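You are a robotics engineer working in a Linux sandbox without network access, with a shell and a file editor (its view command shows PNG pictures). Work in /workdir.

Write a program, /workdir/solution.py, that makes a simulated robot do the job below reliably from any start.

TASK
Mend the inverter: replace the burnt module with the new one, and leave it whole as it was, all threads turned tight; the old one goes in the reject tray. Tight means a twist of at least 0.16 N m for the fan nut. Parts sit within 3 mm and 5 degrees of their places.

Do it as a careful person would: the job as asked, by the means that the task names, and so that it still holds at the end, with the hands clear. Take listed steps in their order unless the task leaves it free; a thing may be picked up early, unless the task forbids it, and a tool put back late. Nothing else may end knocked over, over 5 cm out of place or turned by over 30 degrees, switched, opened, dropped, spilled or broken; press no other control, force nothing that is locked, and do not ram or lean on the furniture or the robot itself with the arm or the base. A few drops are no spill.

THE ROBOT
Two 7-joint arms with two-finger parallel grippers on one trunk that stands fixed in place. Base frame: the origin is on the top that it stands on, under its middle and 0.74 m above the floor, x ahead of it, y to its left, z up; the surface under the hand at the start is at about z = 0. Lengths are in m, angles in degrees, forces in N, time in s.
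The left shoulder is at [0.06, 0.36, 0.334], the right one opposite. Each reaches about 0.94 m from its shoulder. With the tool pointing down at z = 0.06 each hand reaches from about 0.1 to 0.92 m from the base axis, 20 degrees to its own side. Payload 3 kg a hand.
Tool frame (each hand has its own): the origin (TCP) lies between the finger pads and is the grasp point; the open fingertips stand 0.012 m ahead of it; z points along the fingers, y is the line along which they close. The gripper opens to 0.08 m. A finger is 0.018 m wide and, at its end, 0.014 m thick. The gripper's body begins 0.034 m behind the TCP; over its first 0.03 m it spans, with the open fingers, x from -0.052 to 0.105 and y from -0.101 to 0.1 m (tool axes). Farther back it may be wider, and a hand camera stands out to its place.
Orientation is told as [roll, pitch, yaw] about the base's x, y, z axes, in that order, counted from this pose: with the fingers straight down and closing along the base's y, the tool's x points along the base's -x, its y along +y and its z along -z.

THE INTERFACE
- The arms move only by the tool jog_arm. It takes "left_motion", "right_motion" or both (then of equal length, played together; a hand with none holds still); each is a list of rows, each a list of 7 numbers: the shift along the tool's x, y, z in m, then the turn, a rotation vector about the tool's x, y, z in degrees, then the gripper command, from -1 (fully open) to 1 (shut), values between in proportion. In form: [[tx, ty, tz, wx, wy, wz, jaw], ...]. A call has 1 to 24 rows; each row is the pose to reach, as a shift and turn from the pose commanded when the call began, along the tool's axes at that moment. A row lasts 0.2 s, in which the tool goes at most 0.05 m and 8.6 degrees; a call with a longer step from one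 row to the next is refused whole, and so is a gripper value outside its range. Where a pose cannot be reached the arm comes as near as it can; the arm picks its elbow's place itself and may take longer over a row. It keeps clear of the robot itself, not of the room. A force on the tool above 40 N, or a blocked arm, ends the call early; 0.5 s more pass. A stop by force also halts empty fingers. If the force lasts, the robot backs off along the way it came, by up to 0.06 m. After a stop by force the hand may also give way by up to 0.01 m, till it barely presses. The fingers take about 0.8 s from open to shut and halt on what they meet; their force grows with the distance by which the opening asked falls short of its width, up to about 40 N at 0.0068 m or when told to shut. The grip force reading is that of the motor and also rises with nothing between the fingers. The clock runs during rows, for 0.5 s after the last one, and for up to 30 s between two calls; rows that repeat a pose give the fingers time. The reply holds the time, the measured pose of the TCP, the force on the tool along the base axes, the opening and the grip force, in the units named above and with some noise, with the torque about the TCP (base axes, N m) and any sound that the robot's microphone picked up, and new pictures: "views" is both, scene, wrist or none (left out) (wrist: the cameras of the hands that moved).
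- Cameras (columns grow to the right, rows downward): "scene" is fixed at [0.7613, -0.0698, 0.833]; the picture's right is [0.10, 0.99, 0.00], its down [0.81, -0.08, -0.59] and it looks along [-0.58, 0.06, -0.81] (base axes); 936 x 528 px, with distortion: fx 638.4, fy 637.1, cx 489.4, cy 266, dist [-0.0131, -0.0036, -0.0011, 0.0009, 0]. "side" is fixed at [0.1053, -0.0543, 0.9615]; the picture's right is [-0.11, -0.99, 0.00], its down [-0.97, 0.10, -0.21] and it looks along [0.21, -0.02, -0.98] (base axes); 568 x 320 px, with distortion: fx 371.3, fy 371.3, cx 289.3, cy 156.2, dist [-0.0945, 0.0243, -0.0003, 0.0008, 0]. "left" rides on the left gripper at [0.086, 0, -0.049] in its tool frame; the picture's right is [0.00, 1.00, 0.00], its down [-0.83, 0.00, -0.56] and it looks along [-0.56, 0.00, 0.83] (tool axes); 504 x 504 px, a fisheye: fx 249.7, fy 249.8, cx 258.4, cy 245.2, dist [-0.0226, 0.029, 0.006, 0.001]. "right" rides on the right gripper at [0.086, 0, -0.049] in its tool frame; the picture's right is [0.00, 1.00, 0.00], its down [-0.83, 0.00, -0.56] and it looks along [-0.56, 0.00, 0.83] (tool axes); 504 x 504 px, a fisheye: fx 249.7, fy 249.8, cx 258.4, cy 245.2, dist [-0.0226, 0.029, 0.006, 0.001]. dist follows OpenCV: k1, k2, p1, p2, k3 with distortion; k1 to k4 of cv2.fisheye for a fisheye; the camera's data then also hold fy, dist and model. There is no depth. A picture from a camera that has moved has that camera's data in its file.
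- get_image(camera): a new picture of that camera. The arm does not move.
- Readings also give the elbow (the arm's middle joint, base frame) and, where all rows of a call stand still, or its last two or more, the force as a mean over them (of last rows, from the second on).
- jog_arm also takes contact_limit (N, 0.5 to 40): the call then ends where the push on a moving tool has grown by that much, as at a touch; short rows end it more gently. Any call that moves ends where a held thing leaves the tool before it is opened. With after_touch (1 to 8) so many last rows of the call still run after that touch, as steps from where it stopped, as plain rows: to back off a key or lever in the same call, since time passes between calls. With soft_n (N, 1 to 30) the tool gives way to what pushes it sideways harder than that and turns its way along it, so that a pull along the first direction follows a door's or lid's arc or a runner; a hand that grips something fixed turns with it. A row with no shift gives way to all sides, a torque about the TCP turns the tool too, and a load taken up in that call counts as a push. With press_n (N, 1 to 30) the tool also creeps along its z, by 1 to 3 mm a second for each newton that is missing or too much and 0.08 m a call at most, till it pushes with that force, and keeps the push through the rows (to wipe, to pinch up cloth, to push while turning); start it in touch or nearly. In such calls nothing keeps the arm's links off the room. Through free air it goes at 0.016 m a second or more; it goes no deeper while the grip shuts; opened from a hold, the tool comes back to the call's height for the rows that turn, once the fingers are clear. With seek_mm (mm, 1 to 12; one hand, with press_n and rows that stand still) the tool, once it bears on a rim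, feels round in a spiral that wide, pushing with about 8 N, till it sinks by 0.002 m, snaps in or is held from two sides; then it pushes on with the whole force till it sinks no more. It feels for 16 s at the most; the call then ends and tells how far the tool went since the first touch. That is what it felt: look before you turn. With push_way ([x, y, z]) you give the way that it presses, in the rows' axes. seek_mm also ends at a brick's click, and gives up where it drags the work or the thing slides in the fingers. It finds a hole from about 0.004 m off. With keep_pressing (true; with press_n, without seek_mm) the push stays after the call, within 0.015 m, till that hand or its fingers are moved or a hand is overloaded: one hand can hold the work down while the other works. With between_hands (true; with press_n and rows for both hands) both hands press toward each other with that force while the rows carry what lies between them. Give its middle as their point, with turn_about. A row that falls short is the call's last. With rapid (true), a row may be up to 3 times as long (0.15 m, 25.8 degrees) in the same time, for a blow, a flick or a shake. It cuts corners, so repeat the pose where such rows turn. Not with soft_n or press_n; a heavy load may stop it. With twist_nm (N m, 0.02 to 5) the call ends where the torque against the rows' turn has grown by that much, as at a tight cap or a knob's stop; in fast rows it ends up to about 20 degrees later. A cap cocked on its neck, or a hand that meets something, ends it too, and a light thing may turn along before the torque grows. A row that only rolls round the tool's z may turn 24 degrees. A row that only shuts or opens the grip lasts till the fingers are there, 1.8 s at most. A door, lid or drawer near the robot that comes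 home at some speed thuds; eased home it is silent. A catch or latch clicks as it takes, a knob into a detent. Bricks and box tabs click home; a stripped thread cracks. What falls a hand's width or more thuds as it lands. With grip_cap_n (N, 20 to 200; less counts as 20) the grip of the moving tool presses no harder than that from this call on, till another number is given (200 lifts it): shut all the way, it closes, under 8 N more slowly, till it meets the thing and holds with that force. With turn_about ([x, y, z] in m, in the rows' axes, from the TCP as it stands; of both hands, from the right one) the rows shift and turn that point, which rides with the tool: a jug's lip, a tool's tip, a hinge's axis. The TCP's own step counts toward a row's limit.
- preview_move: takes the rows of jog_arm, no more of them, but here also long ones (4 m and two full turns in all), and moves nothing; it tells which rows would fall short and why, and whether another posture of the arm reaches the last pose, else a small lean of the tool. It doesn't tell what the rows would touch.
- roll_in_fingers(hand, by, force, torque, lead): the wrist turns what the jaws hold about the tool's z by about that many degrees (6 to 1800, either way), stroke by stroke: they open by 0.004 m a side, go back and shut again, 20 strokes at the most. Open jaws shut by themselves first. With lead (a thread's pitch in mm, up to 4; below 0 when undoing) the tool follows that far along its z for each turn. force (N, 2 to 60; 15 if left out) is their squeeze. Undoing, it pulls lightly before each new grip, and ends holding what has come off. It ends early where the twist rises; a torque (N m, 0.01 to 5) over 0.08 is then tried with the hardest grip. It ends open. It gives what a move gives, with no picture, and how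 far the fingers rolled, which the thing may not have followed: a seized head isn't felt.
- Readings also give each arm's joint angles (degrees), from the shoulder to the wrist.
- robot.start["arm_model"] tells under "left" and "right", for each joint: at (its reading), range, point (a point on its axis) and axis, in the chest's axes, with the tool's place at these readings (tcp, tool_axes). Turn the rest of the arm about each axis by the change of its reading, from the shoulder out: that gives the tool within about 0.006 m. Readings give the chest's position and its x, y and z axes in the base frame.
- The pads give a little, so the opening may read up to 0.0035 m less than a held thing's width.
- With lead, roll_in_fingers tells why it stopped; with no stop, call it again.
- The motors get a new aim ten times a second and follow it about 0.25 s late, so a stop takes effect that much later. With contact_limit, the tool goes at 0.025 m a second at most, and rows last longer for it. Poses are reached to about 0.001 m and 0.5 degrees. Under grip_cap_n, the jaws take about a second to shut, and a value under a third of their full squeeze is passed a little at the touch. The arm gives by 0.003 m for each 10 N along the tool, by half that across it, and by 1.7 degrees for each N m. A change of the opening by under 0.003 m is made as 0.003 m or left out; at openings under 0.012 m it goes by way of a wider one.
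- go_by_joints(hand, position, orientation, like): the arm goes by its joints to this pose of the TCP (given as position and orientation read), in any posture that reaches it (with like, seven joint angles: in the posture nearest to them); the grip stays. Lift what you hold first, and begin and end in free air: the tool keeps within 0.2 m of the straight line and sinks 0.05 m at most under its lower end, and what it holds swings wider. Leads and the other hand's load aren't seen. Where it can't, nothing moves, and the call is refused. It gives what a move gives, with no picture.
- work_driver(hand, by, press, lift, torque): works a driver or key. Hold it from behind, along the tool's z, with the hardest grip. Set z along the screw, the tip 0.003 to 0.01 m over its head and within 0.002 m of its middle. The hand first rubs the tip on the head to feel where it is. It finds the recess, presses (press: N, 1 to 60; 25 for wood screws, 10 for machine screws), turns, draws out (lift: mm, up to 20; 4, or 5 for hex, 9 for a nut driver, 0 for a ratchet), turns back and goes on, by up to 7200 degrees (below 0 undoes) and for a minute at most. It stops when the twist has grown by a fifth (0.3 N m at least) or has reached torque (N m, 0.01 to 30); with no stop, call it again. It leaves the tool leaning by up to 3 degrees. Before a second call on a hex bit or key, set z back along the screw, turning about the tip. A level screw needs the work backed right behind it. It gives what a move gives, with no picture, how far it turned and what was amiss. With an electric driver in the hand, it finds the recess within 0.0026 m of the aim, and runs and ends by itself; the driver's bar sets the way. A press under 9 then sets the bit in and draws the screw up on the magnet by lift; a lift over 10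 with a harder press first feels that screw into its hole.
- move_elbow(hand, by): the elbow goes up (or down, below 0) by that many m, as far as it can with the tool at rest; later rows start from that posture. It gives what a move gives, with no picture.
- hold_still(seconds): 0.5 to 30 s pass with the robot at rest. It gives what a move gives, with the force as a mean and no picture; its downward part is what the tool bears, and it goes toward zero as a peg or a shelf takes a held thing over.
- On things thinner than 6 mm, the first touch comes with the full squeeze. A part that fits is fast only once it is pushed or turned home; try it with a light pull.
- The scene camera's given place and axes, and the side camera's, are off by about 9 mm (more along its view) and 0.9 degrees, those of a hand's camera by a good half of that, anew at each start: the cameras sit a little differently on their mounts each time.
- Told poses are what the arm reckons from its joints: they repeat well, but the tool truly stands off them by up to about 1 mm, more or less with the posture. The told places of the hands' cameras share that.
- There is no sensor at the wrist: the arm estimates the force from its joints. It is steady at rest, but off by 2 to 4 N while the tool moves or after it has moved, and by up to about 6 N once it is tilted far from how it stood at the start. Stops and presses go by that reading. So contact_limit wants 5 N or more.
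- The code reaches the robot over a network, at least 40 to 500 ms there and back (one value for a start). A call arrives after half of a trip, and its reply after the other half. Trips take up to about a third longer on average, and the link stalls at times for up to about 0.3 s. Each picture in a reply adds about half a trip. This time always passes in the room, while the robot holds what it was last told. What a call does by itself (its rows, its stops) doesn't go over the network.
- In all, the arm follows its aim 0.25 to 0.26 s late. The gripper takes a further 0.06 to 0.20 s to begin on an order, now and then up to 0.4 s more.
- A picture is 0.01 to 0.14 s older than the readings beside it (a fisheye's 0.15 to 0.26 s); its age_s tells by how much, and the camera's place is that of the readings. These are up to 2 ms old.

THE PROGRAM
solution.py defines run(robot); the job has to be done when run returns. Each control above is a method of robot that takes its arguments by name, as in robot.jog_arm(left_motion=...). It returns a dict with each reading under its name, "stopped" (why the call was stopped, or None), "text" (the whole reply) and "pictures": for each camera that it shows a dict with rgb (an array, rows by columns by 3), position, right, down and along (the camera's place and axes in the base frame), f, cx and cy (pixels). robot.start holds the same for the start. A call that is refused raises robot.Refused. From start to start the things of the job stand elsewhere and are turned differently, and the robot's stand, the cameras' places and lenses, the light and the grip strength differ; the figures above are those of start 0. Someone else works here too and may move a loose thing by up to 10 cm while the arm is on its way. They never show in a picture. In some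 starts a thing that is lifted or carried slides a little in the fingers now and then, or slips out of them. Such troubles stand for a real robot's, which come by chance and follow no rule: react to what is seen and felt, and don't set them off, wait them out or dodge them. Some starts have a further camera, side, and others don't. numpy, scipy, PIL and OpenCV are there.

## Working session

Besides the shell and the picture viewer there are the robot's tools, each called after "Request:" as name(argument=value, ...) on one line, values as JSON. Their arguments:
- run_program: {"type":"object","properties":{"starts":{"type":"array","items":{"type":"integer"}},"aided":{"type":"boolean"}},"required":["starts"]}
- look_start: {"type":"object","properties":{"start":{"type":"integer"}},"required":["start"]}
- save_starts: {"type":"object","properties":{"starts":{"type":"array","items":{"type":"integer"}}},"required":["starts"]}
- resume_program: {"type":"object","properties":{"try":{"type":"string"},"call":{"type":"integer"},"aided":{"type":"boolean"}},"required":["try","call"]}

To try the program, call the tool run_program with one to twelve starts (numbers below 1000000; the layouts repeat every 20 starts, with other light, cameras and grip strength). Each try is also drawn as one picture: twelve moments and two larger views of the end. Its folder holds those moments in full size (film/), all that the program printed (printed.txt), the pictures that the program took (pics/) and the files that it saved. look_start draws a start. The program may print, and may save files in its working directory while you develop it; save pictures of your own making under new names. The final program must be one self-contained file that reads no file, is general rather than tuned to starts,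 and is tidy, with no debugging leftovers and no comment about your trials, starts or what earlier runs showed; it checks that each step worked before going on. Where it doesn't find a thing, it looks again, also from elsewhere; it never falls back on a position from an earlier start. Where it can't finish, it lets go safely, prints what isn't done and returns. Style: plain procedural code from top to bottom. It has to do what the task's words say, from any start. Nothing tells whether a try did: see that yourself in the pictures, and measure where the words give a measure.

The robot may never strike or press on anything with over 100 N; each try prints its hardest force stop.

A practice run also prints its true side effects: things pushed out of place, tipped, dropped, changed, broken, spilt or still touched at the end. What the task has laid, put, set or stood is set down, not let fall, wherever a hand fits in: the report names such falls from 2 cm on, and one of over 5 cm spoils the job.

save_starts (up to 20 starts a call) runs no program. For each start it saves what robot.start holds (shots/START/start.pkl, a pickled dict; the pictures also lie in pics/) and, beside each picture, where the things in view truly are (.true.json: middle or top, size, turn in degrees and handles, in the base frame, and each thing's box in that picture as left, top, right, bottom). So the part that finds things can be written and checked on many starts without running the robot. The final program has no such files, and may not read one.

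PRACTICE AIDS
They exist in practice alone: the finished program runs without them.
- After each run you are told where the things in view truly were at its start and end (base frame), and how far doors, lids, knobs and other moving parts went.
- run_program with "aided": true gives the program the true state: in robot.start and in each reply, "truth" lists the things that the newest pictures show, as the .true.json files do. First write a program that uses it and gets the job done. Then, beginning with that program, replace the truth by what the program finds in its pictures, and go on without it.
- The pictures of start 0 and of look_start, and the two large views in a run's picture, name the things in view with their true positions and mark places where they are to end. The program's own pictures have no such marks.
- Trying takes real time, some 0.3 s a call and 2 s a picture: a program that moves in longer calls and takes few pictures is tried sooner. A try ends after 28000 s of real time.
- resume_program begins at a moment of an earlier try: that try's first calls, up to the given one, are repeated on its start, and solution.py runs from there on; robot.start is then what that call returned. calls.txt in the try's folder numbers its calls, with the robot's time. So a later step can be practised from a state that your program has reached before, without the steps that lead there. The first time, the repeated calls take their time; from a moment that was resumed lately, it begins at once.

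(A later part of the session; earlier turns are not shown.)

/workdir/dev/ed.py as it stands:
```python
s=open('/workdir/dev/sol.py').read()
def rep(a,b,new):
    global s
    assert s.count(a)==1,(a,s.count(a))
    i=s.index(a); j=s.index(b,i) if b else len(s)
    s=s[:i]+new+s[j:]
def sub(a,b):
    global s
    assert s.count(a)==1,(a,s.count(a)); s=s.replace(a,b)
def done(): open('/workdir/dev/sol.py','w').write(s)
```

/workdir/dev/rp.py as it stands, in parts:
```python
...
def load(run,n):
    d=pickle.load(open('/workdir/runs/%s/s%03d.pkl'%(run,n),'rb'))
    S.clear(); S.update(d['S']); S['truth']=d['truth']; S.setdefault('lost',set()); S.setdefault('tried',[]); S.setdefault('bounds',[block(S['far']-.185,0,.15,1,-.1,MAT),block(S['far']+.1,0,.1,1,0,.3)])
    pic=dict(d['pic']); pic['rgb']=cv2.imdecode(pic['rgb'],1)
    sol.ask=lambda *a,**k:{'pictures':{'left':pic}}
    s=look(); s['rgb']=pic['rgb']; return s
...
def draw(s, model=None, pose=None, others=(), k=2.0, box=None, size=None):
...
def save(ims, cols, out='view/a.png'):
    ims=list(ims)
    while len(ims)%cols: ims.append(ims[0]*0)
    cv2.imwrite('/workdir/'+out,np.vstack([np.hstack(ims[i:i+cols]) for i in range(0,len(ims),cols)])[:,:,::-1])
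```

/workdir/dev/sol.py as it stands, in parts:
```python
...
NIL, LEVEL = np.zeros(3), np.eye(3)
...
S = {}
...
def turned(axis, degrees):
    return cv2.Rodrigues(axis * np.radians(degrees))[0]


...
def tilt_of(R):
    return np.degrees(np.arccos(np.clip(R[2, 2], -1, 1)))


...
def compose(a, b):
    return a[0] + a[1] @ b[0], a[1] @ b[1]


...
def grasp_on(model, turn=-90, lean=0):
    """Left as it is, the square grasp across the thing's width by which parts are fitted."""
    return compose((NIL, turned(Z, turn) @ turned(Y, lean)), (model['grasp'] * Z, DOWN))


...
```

```bash
cd /workdir; sed -n 820,1205p dev/sol.py
```

```text
        S['tried'].clear()
        return grasp
    raise Trouble(f'the {name} does not stay in its place')


def close_on(name, size):
    set_fingers(0, grip_cap_n=34 if name in NUTS else 200)
    if abs(width() - size) > 0.004:
        raise Trouble(f'the fingers did not close on the {name}')


def lift(name, grasp):
    """Draw the gripped thing out slowly, then take it up to carrying height."""
    clearance = 0.042 if name == 'heat sink' and where(name)[0][2] > 0.04 else 0.012
    S['fitted'].discard(name)
    S['held'], S['grip'] = name, inverse(grasp)
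    glide(raised(hand(), clearance), 20, 0.003)
    rise()


def pick_up(name):
    lift(name, reach_for(name))


def let_go():
    if S['held']:
        S['at'][S['held']], S['held'] = where(S['held']), None
    set_fingers(max(S['opening'], width() + 0.014))
    if hand()[0][2] < CARRY - 0.02:
        move(backed_off(hand(), 0.02), 0.01)
    rise()


def set_down(pose):
    """Lower the held thing until it stands at this pose, let go, and see that it is there unless it is to topple."""
    name, goal = S['held'], compose(pose, inverse(S['grip']))
    travel(goal)
    if not move(raised(goal, 0.015), 0.005, contact_limit=8) or feel_down(raised(goal, -0.005)) > 0.012:
        S['blocked'] += placed(MODELS[name]['blocks'], pose)
        raise Trouble(f'something is in the way of the {name}')
    let_go()
    if tilt_of(pose[1]) > ASKEW:
        S['lost'].add(name)
    elif find(name) > 0.03:
        raise Trouble(f'the {name} did not stay where it was put')


def free_spot(name):
    """Reserve a pose on the mat, near the chassis, where the hand can leave a part and take it again."""
    model = MODELS[name]
    grasp = inverse(S['grip']) if name == S['held'] else grasp_on(model)
    attitude, swing = stance(grasp), np.sign(lean_of(grasp[1] @ DOWN)) * (LEANS[0] - LEANS[1])
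    again = grasp_on(model) if tilt_of(attitude) < 45 else compose((NIL, turned(grasp[1] @ Y, swing)), grasp)
    hands = [box for way_held in (grasp, again) for box in placed(hand_blocks(opening_for(model, way_held)), way_held)]
    corners = np.vstack([b[:3] + b[3:] * [i, j, 0] for b in model['blocks'] for i in (-1, 0, 1) for j in (-1, 0, 1)])
    reserved = [box for other, spot in S['spots'].items() if other != name for box in placed(MODELS[other]['blocks'], spot)]
    solid, loose = boxes_except(name), boxes_except(name, 'chassis', *S['fitted']) + reserved + S['blocked']
    upright = [box for box in obstacles(name) + reserved if box[0][2] > 0]
    points = [np.array([0.01 * i, 0.01 * j - 0.5]) for i, j in np.argwhere(S['mat'][::2, ::2])]
    spots = [(point, yaw) for point in points if 0.32 < np.linalg.norm(point - SHOULDER) < 0.76 for yaw in (0, 45, -45, 90, -90)]
    spots.sort(key=lambda spot: np.linalg.norm(spot[0] - where('chassis')[0][:2]) + 0.0005 * abs(spot[1]))
    kept = [((S['spots'][name][0][:2], yaw_of(S['spots'][name][1])), 0.7)] if name in S['spots'] else []
    height = MAT - lowest(placed(model['blocks'], (NIL, attitude)))
    for (point, yaw), room in kept + [(spot, room) for room in (1, 0.4) for spot in spots]:
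        pose = np.r_[point, height], turned(Z, yaw) @ attitude
        body = placed(model['blocks'], pose)
        cells = np.clip(np.round(((pose[0] + corners @ pose[1].T)[:, :2] + [0, 0.5]) / 0.005).astype(int), 0, 199)
        if (S['mat'][cells[:, 0], cells[:, 1]].all() and gap(body, loose) > 0.03 * room and gap(body, solid) > 0.018 * room
                and gap([(*compose(pose, box[:2]), box[2]) for box in hands], upright) > 0.008 * room and reachable(compose(pose, grasp))):
            S['spots'][name] = pose
            return pose
    raise Trouble(f'there is no free spot for the {name}')


def lay_aside():
    """Take the held thing to a free spot, see that nothing has come there meanwhile, and set it down."""
    name = S['held']
    rise()
    spot = free_spot(name)
    for _ in range(4):
        shot = look_from(compose(spot, inverse(S['grip'])))
        see_in_hand(shot)
        for other in sorted(set(S['at']) - S['fitted'] - S['lost'] - {name, 'chassis'}):
            if np.linalg.norm(where(other)[0] - spot[0]) < 0.2:
                see(other, shot, 0.016) or see(other, shot, 0.14)
        planned, spot = spot, free_spot(name)
        if apart(planned, spot) < 0.02:
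            break
    set_down(spot)


def held_true(name):
    """Whether the part sits in the fingers well enough to be fitted; a nut has to turn about its own axis."""
    if name in NUTS and (np.hypot(*S['grip'][0][:2]) > 0.0013 or tilt_of(S['grip'][1] @ DOWN) > 1):
        return False
    return apart(S['grip'], inverse(grasp_on(MODELS[name]))) < 0.01


def pick_up_true(name):
    """Pick a part up, laying it aside and taking it anew until it sits upright and square in the fingers."""
    for _ in range(6):
        pick_up(name)
        if held_true(name):
            return
        lay_aside()
    raise Trouble(f'the {name} cannot be taken squarely')


def withdraw():
    """After a mishap: lay aside what is still held, or else open the fingers, go up, and count the part's place as unknown."""
    if S['held'] and width() > 0.01:
        glide(above(hand()), 20)
        lay_aside()
    else:
        S['lost'] |= S['handled'] - S['fitted']
        let_go()


def put_down_here():
    """As the last resort: lower what is held until it bears on something, and let go."""
    S['lost'] |= S['handled'] - S['fitted']
    if S['held']:
        with suppress(Trouble):
            move(raised(hand(), MAT - hand()[0][2]), 0.003, contact_limit=6)
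    let_go()


# The steps of the repair

def holds_on():
    """Try the gripped nut with a light pull."""
    height = hand()[0][2]
    nudge(-0.003)
    lifted = hand()[0][2] - height
    nudge(0.003)
    return lifted < 0.0016


def turn_nut(degrees):
    nudge(PITCH * degrees / 720, degrees)


def take_new_grip(name, degrees):
    """Open, go back over the last stroke and close again, following the thread."""
    set_fingers(opening_for(NUT, grasp_on(NUT)))
    nudge(PITCH * degrees / 720, -degrees)
    close_on(name, span(NUT, grasp_on(NUT)))


def unscrew(name):
    reach_for(name, middle_yaw(where(name)[0]) - STROKE / 2)
    for stroke in range(12):
        turn_nut(-STROKE)
        if stroke >= 5 and not holds_on():
            return lift(name, grasp_on(NUT))
        take_new_grip(name, -STROKE)
    raise Trouble(f'the {name} does not come off')


def take_off(name):
    """Take a part off the inverter and lay it aside; one that has fallen out of the way or out of reach can wait."""
    if name in S['fitted'] or name in S['lost'] and search(name) and where(name)[0][2] > 0.05 and choose_grasp(name):
        (unscrew if name in NUTS and name in S['fitted'] else pick_up)(name)
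        lay_aside()


def tidy_up():
    """Lay aside whatever has come to lie on the chassis or on another part, the uppermost first."""
    parts = set(SEATS) - S['fitted'] - {'burnt module'}
    for name in sorted(parts & S['lost']):
        find(name)
    for name in sorted(parts, key=lambda name: -where(name)[0][2]):
        if gap(boxes_of(name), boxes_except(name)) < 0.003:
            pick_up(name)
            lay_aside()


def place_in_tray(name):
    """A pose in the tray, level if it can be, that leaves room for the fingers and that the arm can reach."""
    tray, options = levelled(where('reject tray'), MAT + 0.004 + MODULE['rest']), []
    for x, y, yaw, lean in product((0, 0.025, -0.025), (0, 0.01, -0.01), range(-180, 180, 30), (0, 20, -20)):
        pose = compose(tray, (np.array([x, y, 0.0004 * abs(lean)]), turned(Z, yaw) @ turned(X, lean)))
        goal = compose(pose, inverse(S['grip']))
        room = gap(placed(hand_blocks(width() + 0.014), goal) + placed([CASE], pose), obstacles(name))
        if room > 0.001:
            options.append((0.1 * np.hypot(x, y) + 0.001 * abs(lean) + 0.00001 * abs(wrist_turn(goal)) - min(room, 0.006), pose, goal))
    for _, pose, goal in sorted(options, key=lambda option: option[0]):
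        if reachable(goal):
            return pose
    raise Trouble('the reject tray is out of reach')


def in_tray(name):
    return np.all(np.abs(compose(inverse(where('reject tray')), where(name))[0]) < [0.05, 0.04, 0.012])


def reject(name):
    if name in S['lost']:
        find(name)
    if name not in S['fitted'] and in_tray(name):
        return
    pick_up_true(name)
    for _ in range(4):
        pose = place_in_tray(name)
        shot = look_from(compose(pose, inverse(S['grip'])))
        see_in_hand(shot)
        if find('reject tray', shot) < 0.005:
            return set_down(pose)
    raise Trouble('the reject tray does not stay in its place')


def line_up(name, height, offset, yaw):
    """Hold the part this high over its seat, seeing both it and the chassis."""
    def target():
        point, R = seat(name)
        return point + R @ np.r_[offset, height], R if yaw is None else turned(Z, yaw + 90)

    for _ in range(5):
        goal = compose(target(), inverse(S['grip']))
        if apart(raised(hand(), goal[0][2] - hand()[0][2]), goal) > 0.008:
            travel(goal)
        else:
            glide(goal)
            settle(goal)
        shot = look()
        if not see_in_hand(shot) or not held_true(name):
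            raise Trouble(f'the {name} has shifted in the fingers')
        find('chassis', shot)
        if apart(where(name), target()) < 0.0015:
            return settle(compose(target(), inverse(S['grip'])))
    raise Trouble(f'the {name} could not be lined up')


OFFSETS = [0.0012 * np.array(offset) for offset in ((0, 0), (0, 0), (0, 1), (0, -1), (1, 0), (-1, 0))]


def lower_into_seat(name, height):
    for offset in OFFSETS:
        line_up(name, height, offset, None)
        goal, left = raised(hand(), seat(name)[0][2] - where(name)[0][2] - 0.003), 1.0
        while left > 0.0045:
            before, left = left, feel_down(goal)
            if before - left < 0.001:
                break
        if left < 0.0062:
            return
        glide(raised(goal, height + 0.003), 20, 0.003)
    raise Trouble(f'the {name} does not go into its seat')


def press_home():
    """Push the module into its socket, a little harder each time, until it snaps in."""
    for steps in range(1, 11):
        nudge(0.001)
        if 'snap' in S['reading']['text']:
            break
    nudge(0.001 * (1 - steps))


def fit_part(name):
    if name in S['fitted']:
        return
    pick_up_true(name)
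    lower_into_seat(name, {'new module': 0.014, 'heat sink': 0.044, 'fan bracket': 0.014}[name])
    if name == 'new module':
        press_home()
    let_go()
    check_seated(name)
    S['fitted'].add(name)


def check_seated(name):
    shot = look()
    find('chassis', shot)
    find(name, shot)
    if np.linalg.norm(where(name)[0] - seat(name)[0]) > 0.0025 or angle_of(where(name)[1] @ seat(name)[1].T) > 4:
        raise Trouble(f'the {name} does not sit right')


def start_nut(name):
    """Set the nut on its stud and turn it until the thread holds it."""
    pick_up_true(name)
    for offset in OFFSETS:
        line_up(name, 0.011, offset, middle_yaw(seat(name)[0]) + STROKE / 2)
        feel_down(raised(hand(), -0.009))
        nudge(0.001)
        turn_nut(STROKE)
        if holds_on():
            S['fitted'].add(name)
            S['strokes'][name] = 1
            return let_go()
        glide(raised(hand(), 0.008), 20)
    raise Trouble(f'the {name} does not catch the thread')


def run_down(name):
    """Screw the nut on until it is close to the bracket."""
    if name not in S['fitted']:
        start_nut(name)
    reach_for(name, middle_yaw(where(name)[0]) + STROKE / 2)
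    for stroke in range(7 - S['strokes'][name]):
        if stroke:
            take_new_grip(name, STROKE)
        turn_nut(STROKE)
        S['strokes'][name] += 1
    if not holds_on():
        lift(name, grasp_on(NUT))
        raise Trouble(f'the {name} has come off again')
    let_go()


def stalls(name):
    """Turn the nut on a little; tell whether it stands still while the fingers ride over its corners twice."""
    reach_for(name, -30)
    narrowest, corners, riding = width(), 0, False
    for _ in range(9):
        before = width()
        turn_nut(15)
        if riding and width() < before - 0.0003:
            narrowest, riding = width(), False
        narrowest = min(narrowest, width())
        if not riding and width() > narrowest + 0.0006:
            corners, riding = corners + 1, True
        if corners == 2:
            break
    let_go()
    return corners == 2


def tighten(names):
    """Tighten the nuts in turn, so that the heat sink stays level, until neither turns any further."""
    for _ in range(10):
        if all([stalls(name) for name in names]):
            return
    raise Trouble('the nuts do not come tight')


def inspect(names):
    travel((np.r_[where('chassis')[0][:2], CARRY], turned(Z, -90) @ DOWN))
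    for name in names:
        check_seated(name)
    rise(0.25)


def attempt(step, *arguments):
    """Do a step, withdrawing and beginning it anew after a mishap; tell whether it got done."""
    for _ in range(6):
        try:
            step(*arguments)
            return True
        except Trouble as trouble:
            print('Mishap:', trouble)
            hopeless = isinstance(trouble, Missing)
        for remedy in (withdraw, withdraw, put_down_here):
            try:
                remedy()
                break
            except Trouble as trouble:
                print('Mishap while withdrawing:', trouble)
        if hopeless:
            break
    return False


def carry_out(steps):
    """Do the steps in their order until one fails; give the names of those that are left."""
    for number, (_, *step) in enumerate(steps):
        if not attempt(*step):
            return [text for text, *_ in steps[number:]]
    return []


def run(robot):
    S.update(robot=robot, reading=robot.start, opening=0.08, at={}, lost=set(), held=None, grip=None, handled=set(), tried=[],
             spots={}, blocked=[], strokes={}, fitted={'burnt module', 'heat sink', 'fan bracket', *NUTS})
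    steps = [('find the parts', survey)]
    steps += [(f'take off the {name}', take_off, name) for name in (*NUTS, 'fan bracket', 'heat sink')]
    steps += [('clear the chassis', tidy_up), ('put the burnt module in the reject tray', reject, 'burnt module')]
    steps += [(f'fit the {name}', fit_part, name) for name in ('new module', 'heat sink', 'fan bracket')]
    steps += [(f'screw on the {name}', run_down, name) for name in NUTS]
    steps += [('tighten the nuts', tighten, NUTS), ('check the inverter', inspect, ('fan bracket', *NUTS))]
    left = carry_out(steps)
    if 0 < len(left) < len(steps):
        print(f'Could not {left[0]}; going through the steps once more.')
        left = carry_out(steps[1:])
    print('Not done: ' + '; '.join(left) if left else 'The inverter is mended.')
```

```bash
cd /workdir; cat dev/t17.py; echo -----; cat dev/t10.py; echo -----; cat dev/rp.py; echo ----; cat dev/h_drop1.py; echo ---; cat dev/t14.py; cat dev/lg.sh; cat dev/tight.py
```

```text
from rp import *
def prep(st,n):
    shots=[load('024_start'+st,n+k) for k in range(3)]
    S['at']={k:v for k,v in S['at'].items() if k in S['fitted'] or k in('chassis','reject tray')}
    S['held']=None; return shots
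for st,n,name,p,Rs in (('14',20,'fan bracket',(.344,-.009,.069),[turned(Z,3)@turned(Y,53)]),('14',15,'right nut',(.294,-.154,.019),[turned(Z,215)@turned(X,90)])):
    shots=prep(st,n); model=MODELS[name]
    f=sol.fit(shots,model,(np.array(p),Rs[0]),np.array([.005,.005,.005,15,15,15]),boxes_except(name),.005); print(f)
    S['at'][name]=f[0]; around=obstacles(name); up=f[0][1][2]
    spin=np.degrees(np.arctan2(-up[0], up[1])) if model is NUT else 0
    for flip in (0,180):
        pose=rotated(f[0],turned(Z,flip+spin))
        for cost,g,rel in ways_to_take(model,pose):
            a=compose((NIL,rel),g); goal=compose(pose,a); b=hand_blocks(opening_for(model,g)); M=goal[1]@DOWN
            r=gaps(placed(b,goal)+placed(b,backed_off(goal,.03)),around); k=r.argmin(); hb=gaps([around[k]],placed(b,goal))
            if model is BRACKET and r.min()>-.04: print(flip,'cost %.3f lean %.0f roll %.0f wrist %.0f room %.1f'%(cost,lean_of(M),np.degrees(np.arcsin(M[2,1])),wrist_turn(goal),r.min()*1e3),around[k][0].round(3),around[k][2],hb.argmin())
-----
from t9 import *
import json,glob
ims=[]
for st in range(20):
    T={}
    for f in glob.glob(f'/workdir/shots/{st}/pics/*.true.json'):
        j=json.load(open(f)); j=j if isinstance(j,list) else j.get('things',j)
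        for t in j:
            if 'centre' in t: T.setdefault(t['name'],t)
    reset(); S['reading']=pickle.load(open(f'/workdir/shots/{st}/start.pkl','rb'))
    c=np.r_[T['fan bracket']['centre'][:2],0]; S['at']['chassis']=c,LEVEL
    S['at'].update({p:seat(p) for p in S['fitted']}); S['at']['reject tray']=c+[-.017,-.315,.023],LEVEL
    t=T['new module']; R=turned(Y,-t['tilt'])@turned(Z,t['yaw']+90); S['at']['new module']=np.array(t['centre']),R
    x,y=np.meshgrid(.005*np.arange(200),.005*np.arange(200)-.5,indexing='ij'); u,v=x-c[0],y-c[1]
    m=(u>-.125)&(u<.171)&(abs(v)<.388)&~((abs(u+.047)<.042)&(abs(v+.175)<.047))&~((abs(u+.017)<.07)&(abs(v+.32)<.063))&~((abs(u-.018)<.085)&(abs(v)<.105))
    S['mat']=m; S['far']=c[0]+.203; out=[]
    for name in ('heat sink','fan bracket',*NUTS):
        try: p=free_spot(name); out.append('%s %d'%((p[0]-c)[:2].round(2),yaw_of(p[1]).round()))
        except Trouble as e: out.append('NONE')
    for n,p in S['spots'].items(): S['at'][n]=p; S['fitted'].discard(n)
    S['fitted'].discard('burnt module'); S['at'].pop('burnt module')
    g=[round(gap(placed(hand_blocks(opening_for(MODULE,grasp_on(MODULE,k))),compose(where('new module'),grasp_on(MODULE,k))),obstacles('new module'))*1e3) for k in (-90,90,0,180)]
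    w=[round(wrist_turn(compose(where('new module'),grasp_on(MODULE,k)))) for k in (-90,90,0,180)]
    try: p=free_spot('new module'); out.append('%s %d'%((p[0]-c)[:2].round(2),yaw_of(p[1]).round()))
    except Trouble as e: out.append('NONE')
    try: gr=choose_grasp('new module'); r=(round(yaw_of(gr[1]@DOWN)),round(tilt_of(gr[1]@DOWN)),round(1e3*gap(placed(hand_blocks(opening_for(MODULE,gr)),compose(where('new module'),gr)),obstacles('new module'))))
    except Trouble: r=None
    print(st,c[:2],g,w,r,'NONE' in out)
-----
import sys,time,pickle,glob; sys.path.insert(0,'/workdir/dev')
import sol
from sol import *
_fit=sol.fit; Q=[]
def _f(*a,**k):
    r=_fit(*a,**k); Q.append(round(float(r[1]),2)); return r
sol.fit=_f
sol.reachable=lambda g: abs(wrist_turn(g))<152
def load(run,n):
    d=pickle.load(open('/workdir/runs/%s/s%03d.pkl'%(run,n),'rb'))
    S.clear(); S.update(d['S']); S['truth']=d['truth']; S.setdefault('lost',set()); S.setdefault('tried',[]); S.setdefault('bounds',[block(S['far']-.185,0,.15,1,-.1,MAT),block(S['far']+.1,0,.1,1,0,.3)])
    pic=dict(d['pic']); pic['rgb']=cv2.imdecode(pic['rgb'],1)
    sol.ask=lambda *a,**k:{'pictures':{'left':pic}}
    s=look(); s['rgb']=pic['rgb']; return s
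def truth(name): return [t for t in S['truth'] if t['name']==name]
def draw(s, model=None, pose=None, others=(), k=2.0, box=None, size=None):
    im=s['rgb']
    if size:
        c=project(s,pose[0][None])[0]; x0,y0=np.clip(c-size/2,0,504-size).astype(int); box=(x0,y0,x0+size,y0+size)
    box=box or (0,0,504,504)
    im=cv2.resize(im[box[1]:box[3],box[0]:box[2]],None,fx=k,fy=k,interpolation=cv2.INTER_CUBIC)
    if model:
        P,_,off=match(s,model['edges'],pose,placed(model['blocks'],pose)+list(others),2)
        for p,o in zip(project(s,P),off): cv2.circle(im,tuple(np.round((p-box[:2]+.5)*k-.5).astype(int).tolist()),1,(0,255,0) if abs(o)<.9 else (255,0,0),-1)
    return im
def save(ims, cols, out='view/a.png'):
    ims=list(ims)
    while len(ims)%cols: ims.append(ims[0]*0)
    cv2.imwrite('/workdir/'+out,np.vstack([np.hstack(ims[i:i+cols]) for i in range(0,len(ims),cols)])[:,:,::-1])
----

def _shots(name, p):
    for k, yaw in enumerate((0, 110, -110)):
        S['opening'] = 0.08
        try:
            rise(); move((np.r_[p[:2], 0.17], turned(Z, middle_yaw(p) + yaw) @ DOWN))
        except Trouble as t: _w('!!', t)
        look(); _w('DATA', name, _N[1], _r(p), [(t['centre'], t['yaw'], t.get('tilt')) for t in S['truth'] if t['name'] == _TN.get(name, name)])
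def _drop(name, shift, lean=0):
    p, R = hand()
    goal = p + shift, R @ turned(Y, lean)
    move(goal)
    S['opening'] = min(.08, width() + 0.02); nudge()
    S['at'][name], S['held'] = where(name), None
    _shots(name, goal[0])
def run(robot):
    S.update(robot=robot, reading=robot.start, opening=0.08, mount=np.zeros(6), at={}, held=None, grip=None, spots={}, blocked=[], far=1.0, strokes={},
             fitted={'burnt module', 'heat sink', 'fan bracket', *NUTS})
    rng = np.random.default_rng(int(abs(robot.start['left_position'][0] * 1e4 + robot.start['right_position'][1] * 1e5)))
    survey()
    c = where('chassis')[0]
    try:
        pick_up('new module')
        p = c + [rng.uniform(-.06, .08), rng.uniform(-.22, -.1), 0.16]
        move((p, turned(Z, middle_yaw(p) + rng.uniform(-60, 60)) @ turned(Y, rng.uniform(45, 100)) @ DOWN))
        _drop('new module', np.zeros(3))
    except Trouble as t: _w('!!', t); S['held'] = None
    for name in NUTS:
        try:
            rise(); unscrew(name)
            if name == 'left nut': _drop(name, np.r_[rng.normal(0, .001, 2), -rng.uniform(0, .035)])
            else: _drop(name, np.r_[rng.uniform(-.06, .06), rng.uniform(-.05, .03), 0])
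        except Trouble as t: _w('!!', t); S['held'] = None
    try:
        pick_up('fan bracket')
        _drop('fan bracket', np.r_[rng.uniform(-.06, .06, 2) * rng.choice([.05, 1]), 0])
    except Trouble as t: _w('!!', t)
---
# regression: redo the first see / inhand after each shot
from rp import *
import re,collections
for run in sys.argv[1:]:
    L=open('/workdir/runs/%s/log.txt'%run).read().split('\n'); st=collections.defaultdict(list)
    for i,l in enumerate(L):
        if not l.startswith('  shot'): continue
        n=int(l.split()[1]); s=None
        for m in L[i+1:i+6]:
            g=re.match(r'  see (.*?) (0\.\d+) (True|False) \[([\d.]*)',m); h=re.match(r'  inhand (.*?) (True|False) \[([\d.]*)',m)
            if not (g or h): break
            if n<=4: break
            s=s or load(run,n); Q.clear(); t0=time.time()
            if g: name,ok0,q0=g[1],g[3]=='True',float(g[4] or 0); ok=see(name,s,float(g[2]))
            else: name,ok0,q0=h[1],h[2]=='True',float(h[3]); ok=see_in_hand(s)
            tn={'chassis': 'inverter chassis', 'heat sink': 'finned heat sink', 'left nut': 'fan nut', 'right nut': 'fan nut'}.get(name,name)
            pose=where(name); c=[t for t in truth(tn) if 'centre' in t]
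            if ok!=ok0: print('  differ',n,name,ok0,q0,ok,max(Q))
            if ok and ok0 and c:
                p=pose[0]+(pose[1]@[.018,0,.047] if name=='chassis' else 0); e=min((p-t['centre'] for t in c),key=np.linalg.norm)*1e3
                e0=np.array(eval(re.search(r'err (\[.*?\])',m)[1]))
                st[tn+(' hand' if h else '')].append((np.linalg.norm(e0),np.linalg.norm(e),q0,max(Q),time.time()-t0))
    print(run)
    for k,v in st.items(): v=np.array(v); print('  %-22s n%d err old %.2f/%.1f new %.2f/%.1f  q old %.2f/%.2f new %.2f/%.2f t%.1f'%(k,len(v),v[:,0].mean(),v[:,0].max(),v[:,1].mean(),v[:,1].max(),v[:,2].mean(),v[:,2].min(),v[:,3].mean(),v[:,3].min(),v[:,4].mean()))
#!/bin/bash
# usage: lg.sh run [from] [to]  -- condensed log
grep -v "jog n1[23] \|  preview \['every\|  shot\|holds_on" /workdir/runs/$1/log.txt | sed -n "${2:-1},${3:-9999}p" | sed "s/\[[-0-9,]*\] *$//; s/'stopped: the push on the tool grew[^']*'/TOUCH/" | cut -c1-${W:-200}
import sys,re
for run in sys.argv[1:]:
    L=open('/workdir/runs/%s/log.txt'%run).read().split('\n'); print('==',run); cur=None
    for l in L:
        if l.startswith('>> stalls'): cur=[l[11:17]]
        elif l.startswith(('<< stalls','!! stalls')): print(' '.join(cur),l[10:]); cur=None
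        elif cur is not None:
            m=re.match(r'\d+ t(\d+) jog n1 \[(.*?)\] \[(.*?)\] F\[(.*?)\] T(\S+) w(\S+) (\S+) \S+ ?(.*)',l)
            if m and float(m[6])<27: cur.append('%s/%s%s'%(m[6],m[5],m[8][:30]))
            m=re.match(r'  see chassis.*?\] (\[.*?\] y\S+)',l)
            if m and len(cur)==1: cur.append(m[1])
```

```bash
cd /workdir/dev; cat > /tmp/e1.py <<'E'
import sys; sys.path.insert(0,'/workdir/dev')
from ed import *
sub("again = grasp_on(model) if tilt_of(attitude) < 45 else compose((NIL, turned(grasp[1] @ Y, swing)), grasp)",
    "again = compose((NIL, attitude.T), grasp_on(model)) if tilt_of(attitude) < 45 else compose((NIL, turned(grasp[1] @ Y, swing)), grasp)")
done()
E
python3 /tmp/e1.py; python3 t17.py 2>&1 | tail -40
```

```text
((array([ 0.34414367, -0.00928516,  0.06916754]), array([[ 0.60558254, -0.0464555 ,  0.79442537],
       [ 0.07875862,  0.99689219, -0.00174179],
       [-0.79187554,  0.06362264,  0.60735928]])), np.float64(0.6871165644171779), np.int64(346))
0 cost 0.025 lean -28 roll -32 wrist 22 room -32.3 [0.61 0.   0.15] [0.1  1.   0.15] 9
0 cost 0.037 lean -28 roll -32 wrist 23 room -31.3 [0.61 0.   0.15] [0.1  1.   0.15] 9
0 cost 0.049 lean -28 roll -32 wrist 23 room -30.3 [0.61 0.   0.15] [0.1  1.   0.15] 9
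180 cost 0.013 lean 30 roll 32 wrist -157 room -28.7 [0.61 0.   0.15] [0.1  1.   0.15] 9
180 cost 0.025 lean 30 roll 32 wrist -157 room -27.6 [0.61 0.   0.15] [0.1  1.   0.15] 9
180 cost 0.037 lean 30 roll 32 wrist -157 room -26.6 [0.61 0.   0.15] [0.1  1.   0.15] 9
((array([ 0.29372295, -0.15471502,  0.01917784]), array([[-0.80915944,  0.04463764, -0.58589119],
       [-0.58388878,  0.05064464,  0.81025244],
       [ 0.06584   ,  0.9977187 , -0.01491617]])), np.float64(0.7142857142857143), np.int64(152))
```

```bash
cd /workdir/dev; cat > /tmp/v.py <<'E'
from rp import *
ims=[]
for n in (20,21,22):
    s=load('024_start14',n); ims.append(draw(s,k=1.2))
save(ims,3)
print(S['at'].keys(), S['fitted'], S['far'], S['at']['chassis'])
E
cp /tmp/v.py tv.py; python3 tv.py
```

```text
dict_keys(['chassis', 'burnt module', 'heat sink', 'left nut', 'right nut', 'fan bracket', 'reject tray', 'new module']) {'burnt module', 'heat sink'} 0.51 (array([ 3.03351700e-01, -5.51509343e-03, -9.71936041e-05]), array([[ 9.99997727e-01,  1.65071939e-03, -1.34943408e-03],
       [-1.65035359e-03,  9.99998601e-01,  2.72146883e-04],
       [ 1.34988143e-03, -2.69919221e-04,  9.99999052e-01]]))
```

View /workdir/view/a.png

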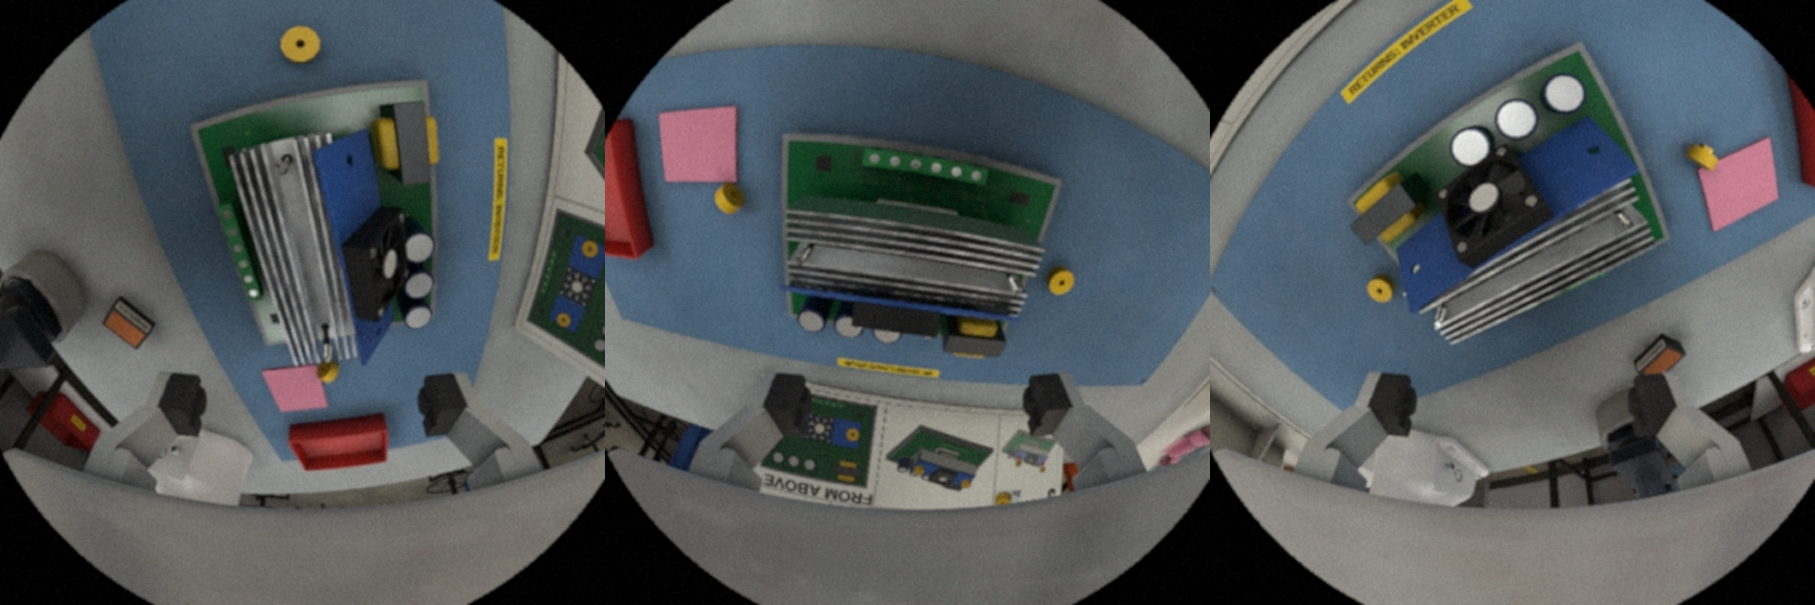

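```bash
cd /workdir; python3 - <<'E'
import json,glob
for st in (0,5,14):
  for f in sorted(glob.glob(f'/workdir/shots/{st}/pics/*.true.json')):
    j=json.load(open(f)); j=j if isinstance(j,list) else j.get('things',j)
    print(f,[ (t['name']) for t in j])
E
```

```text
/workdir/shots/0/pics/000_left.true.json ['finned heat sink', 'fan bracket', 'new module', 'fan nut', 'fan nut', 'burnt module', 'reject tray', 'inverter leaflet', 'inverter chassis', 'repair kit board', 'reject tray']
/workdir/shots/0/pics/000_right.true.json ['finned heat sink', 'fan bracket', 'new module', 'fan nut', 'fan nut', 'burnt module', 'reject tray', 'inverter leaflet', 'inverter chassis', 'repair kit board', 'reject tray']
/workdir/shots/0/pics/000_scene.true.json ['finned heat sink', 'fan bracket', 'new module', 'fan nut', 'fan nut', 'burnt module', 'reject tray', 'inverter leaflet', 'inverter chassis', 'repair kit board', 'reject tray']
/workdir/shots/0/pics/000_side.true.json ['finned heat sink', 'fan bracket', 'new module', 'fan nut', 'fan nut', 'burnt module', 'reject tray', 'inverter leaflet', 'inverter chassis', 'repair kit board', 'reject tray']
/workdir/shots/5/pics/000_left.true.json ['finned heat sink', 'fan bracket', 'new module', 'fan nut', 'fan nut', 'burnt module', 'reject tray', 'inverter leaflet', 'reject tray', 'inverter chassis', 'repair kit board']
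/workdir/shots/5/pics/000_right.true.json ['finned heat sink', 'fan bracket', 'new module', 'fan nut', 'fan nut', 'burnt module', 'reject tray', 'inverter leaflet', 'reject tray', 'inverter chassis', 'repair kit board']
/workdir/shots/5/pics/000_scene.true.json ['finned heat sink', 'fan bracket', 'new module', 'fan nut', 'fan nut', 'burnt module', 'reject tray', 'inverter leaflet', 'reject tray', 'inverter chassis', 'repair kit board']
/workdir/shots/5/pics/000_side.true.json ['finned heat sink', 'fan bracket', 'new module', 'fan nut', 'fan nut', 'burnt module', 'reject tray', 'inverter leaflet', 'reject tray', 'inverter chassis', 'repair kit board']
/workdir/shots/14/pics/000_left.true.json ['finned heat sink', 'fan bracket', 'new module', 'fan nut', 'fan nut', 'burnt module', 'reject tray', 'inverter leaflet', 'reject tray', 'inverter chassis', 'repair kit board']
/workdir/shots/14/pics/000_right.true.json ['finned heat sink', 'fan bracket', 'new module', 'fan nut', 'fan nut', 'burnt module', 'reject tray', 'inverter leaflet', 'reject tray', 'inverter chassis', 'repair kit board']
/workdir/shots/14/pics/000_scene.true.json ['finned heat sink', 'fan bracket', 'new module', 'fan nut', 'fan nut', 'burnt module', 'reject tray', 'inverter leaflet', 'reject tray', 'inverter chassis', 'repair kit board']
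/workdir/shots/14/pics/000_side.true.json ['finned heat sink', 'fan bracket', 'new module', 'fan nut', 'fan nut', 'burnt module', 'reject tray', 'inverter leaflet', 'reject tray', 'inverter chassis', 'repair kit board']
```

View /workdir/start0/pics/000_scene.png

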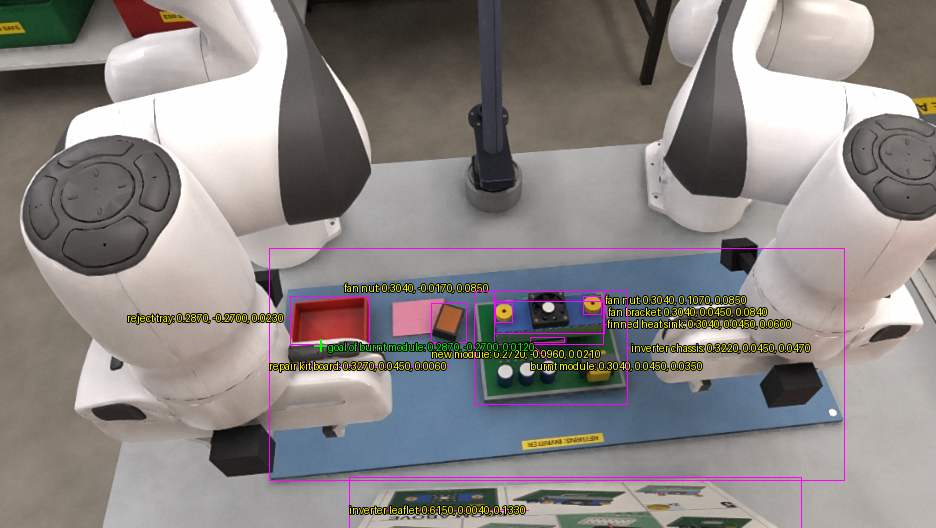

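```bash
cd /workdir; python3 - <<'E'
import json,glob
for st in range(20):
  f=sorted(glob.glob(f'/workdir/shots/{st}/pics/*scene.true.json'))[0]
  j=json.load(open(f)); j=j if isinstance(j,list) else j.get('things',j)
  T={t['name']:t for t in j if 'centre' in t}
  c=T['fan bracket']['centre']; l=T.get('inverter leaflet'); 
  print(st,c[:2],l and ([round(l['centre'][k]-c[k]*(k<2),3) for k in range(3)],l.get('size'),l['yaw'],l.get('tilt')))
E
```

```text
0 [0.304, 0.045] ([0.311, -0.041, 0.133], [0.42, 0.193, 0.265], -94.0, 0)
1 [0.354, -0.055] ([0.317, 0.005, 0.133], [0.42, 0.193, 0.265], -94.0, 0)
2 [0.254, 0.045] ([0.302, -0.073, 0.133], [0.42, 0.193, 0.265], -91.0, 0)
3 [0.304, 0.045] ([0.319, -0.095, 0.133], [0.42, 0.193, 0.265], -91.0, 0)
4 [0.304, 0.045] ([0.308, -0.112, 0.133], [0.42, 0.193, 0.265], -89.0, 0)
5 [0.354, -0.005] ([0.32, -0.029, 0.133], [0.42, 0.193, 0.265], -88.0, 0)
6 [0.254, 0.045] ([0.308, -0.062, 0.133], [0.42, 0.193, 0.265], -94.0, 0)
7 [0.354, -0.005] ([0.313, 0.056, 0.133], [0.42, 0.193, 0.265], -89.0, 0)
8 [0.254, 0.045] ([0.3, -0.014, 0.133], [0.42, 0.193, 0.265], -94.0, 0)
9 [0.304, 0.045] ([0.31, -0.022, 0.133], [0.42, 0.193, 0.265], -90.0, 0)
10 [0.254, 0.045] ([0.308, -0.025, 0.133], [0.42, 0.193, 0.265], -84.0, 0)
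11 [0.304, 0.045] ([0.293, -0.032, 0.133], [0.42, 0.193, 0.265], -88.0, 0)
12 [0.354, 0.045] ([0.298, -0.066, 0.133], [0.42, 0.193, 0.265], -89.0, 0)
13 [0.354, 0.045] ([0.323, -0.099, 0.133], [0.42, 0.193, 0.265], -87.0, 0)
14 [0.304, -0.005] ([0.319, 0.049, 0.133], [0.42, 0.193, 0.265], -93.0, 0)
15 [0.304, 0.045] ([0.316, 0.085, 0.133], [0.42, 0.193, 0.265], -87.0, 0)
16 [0.354, -0.005] ([0.296, 0.035, 0.133], [0.42, 0.193, 0.265], -90.0, 0)
17 [0.254, -0.055] ([0.307, 0.032, 0.133], [0.42, 0.193, 0.265], -94.0, 0)
18 [0.304, -0.005] ([0.314, -0.049, 0.133], [0.42, 0.193, 0.265], -87.0, 0)
19 [0.254, -0.005] ([0.307, -0.081, 0.133], [0.42, 0.193, 0.265], -86.0, 0)
```

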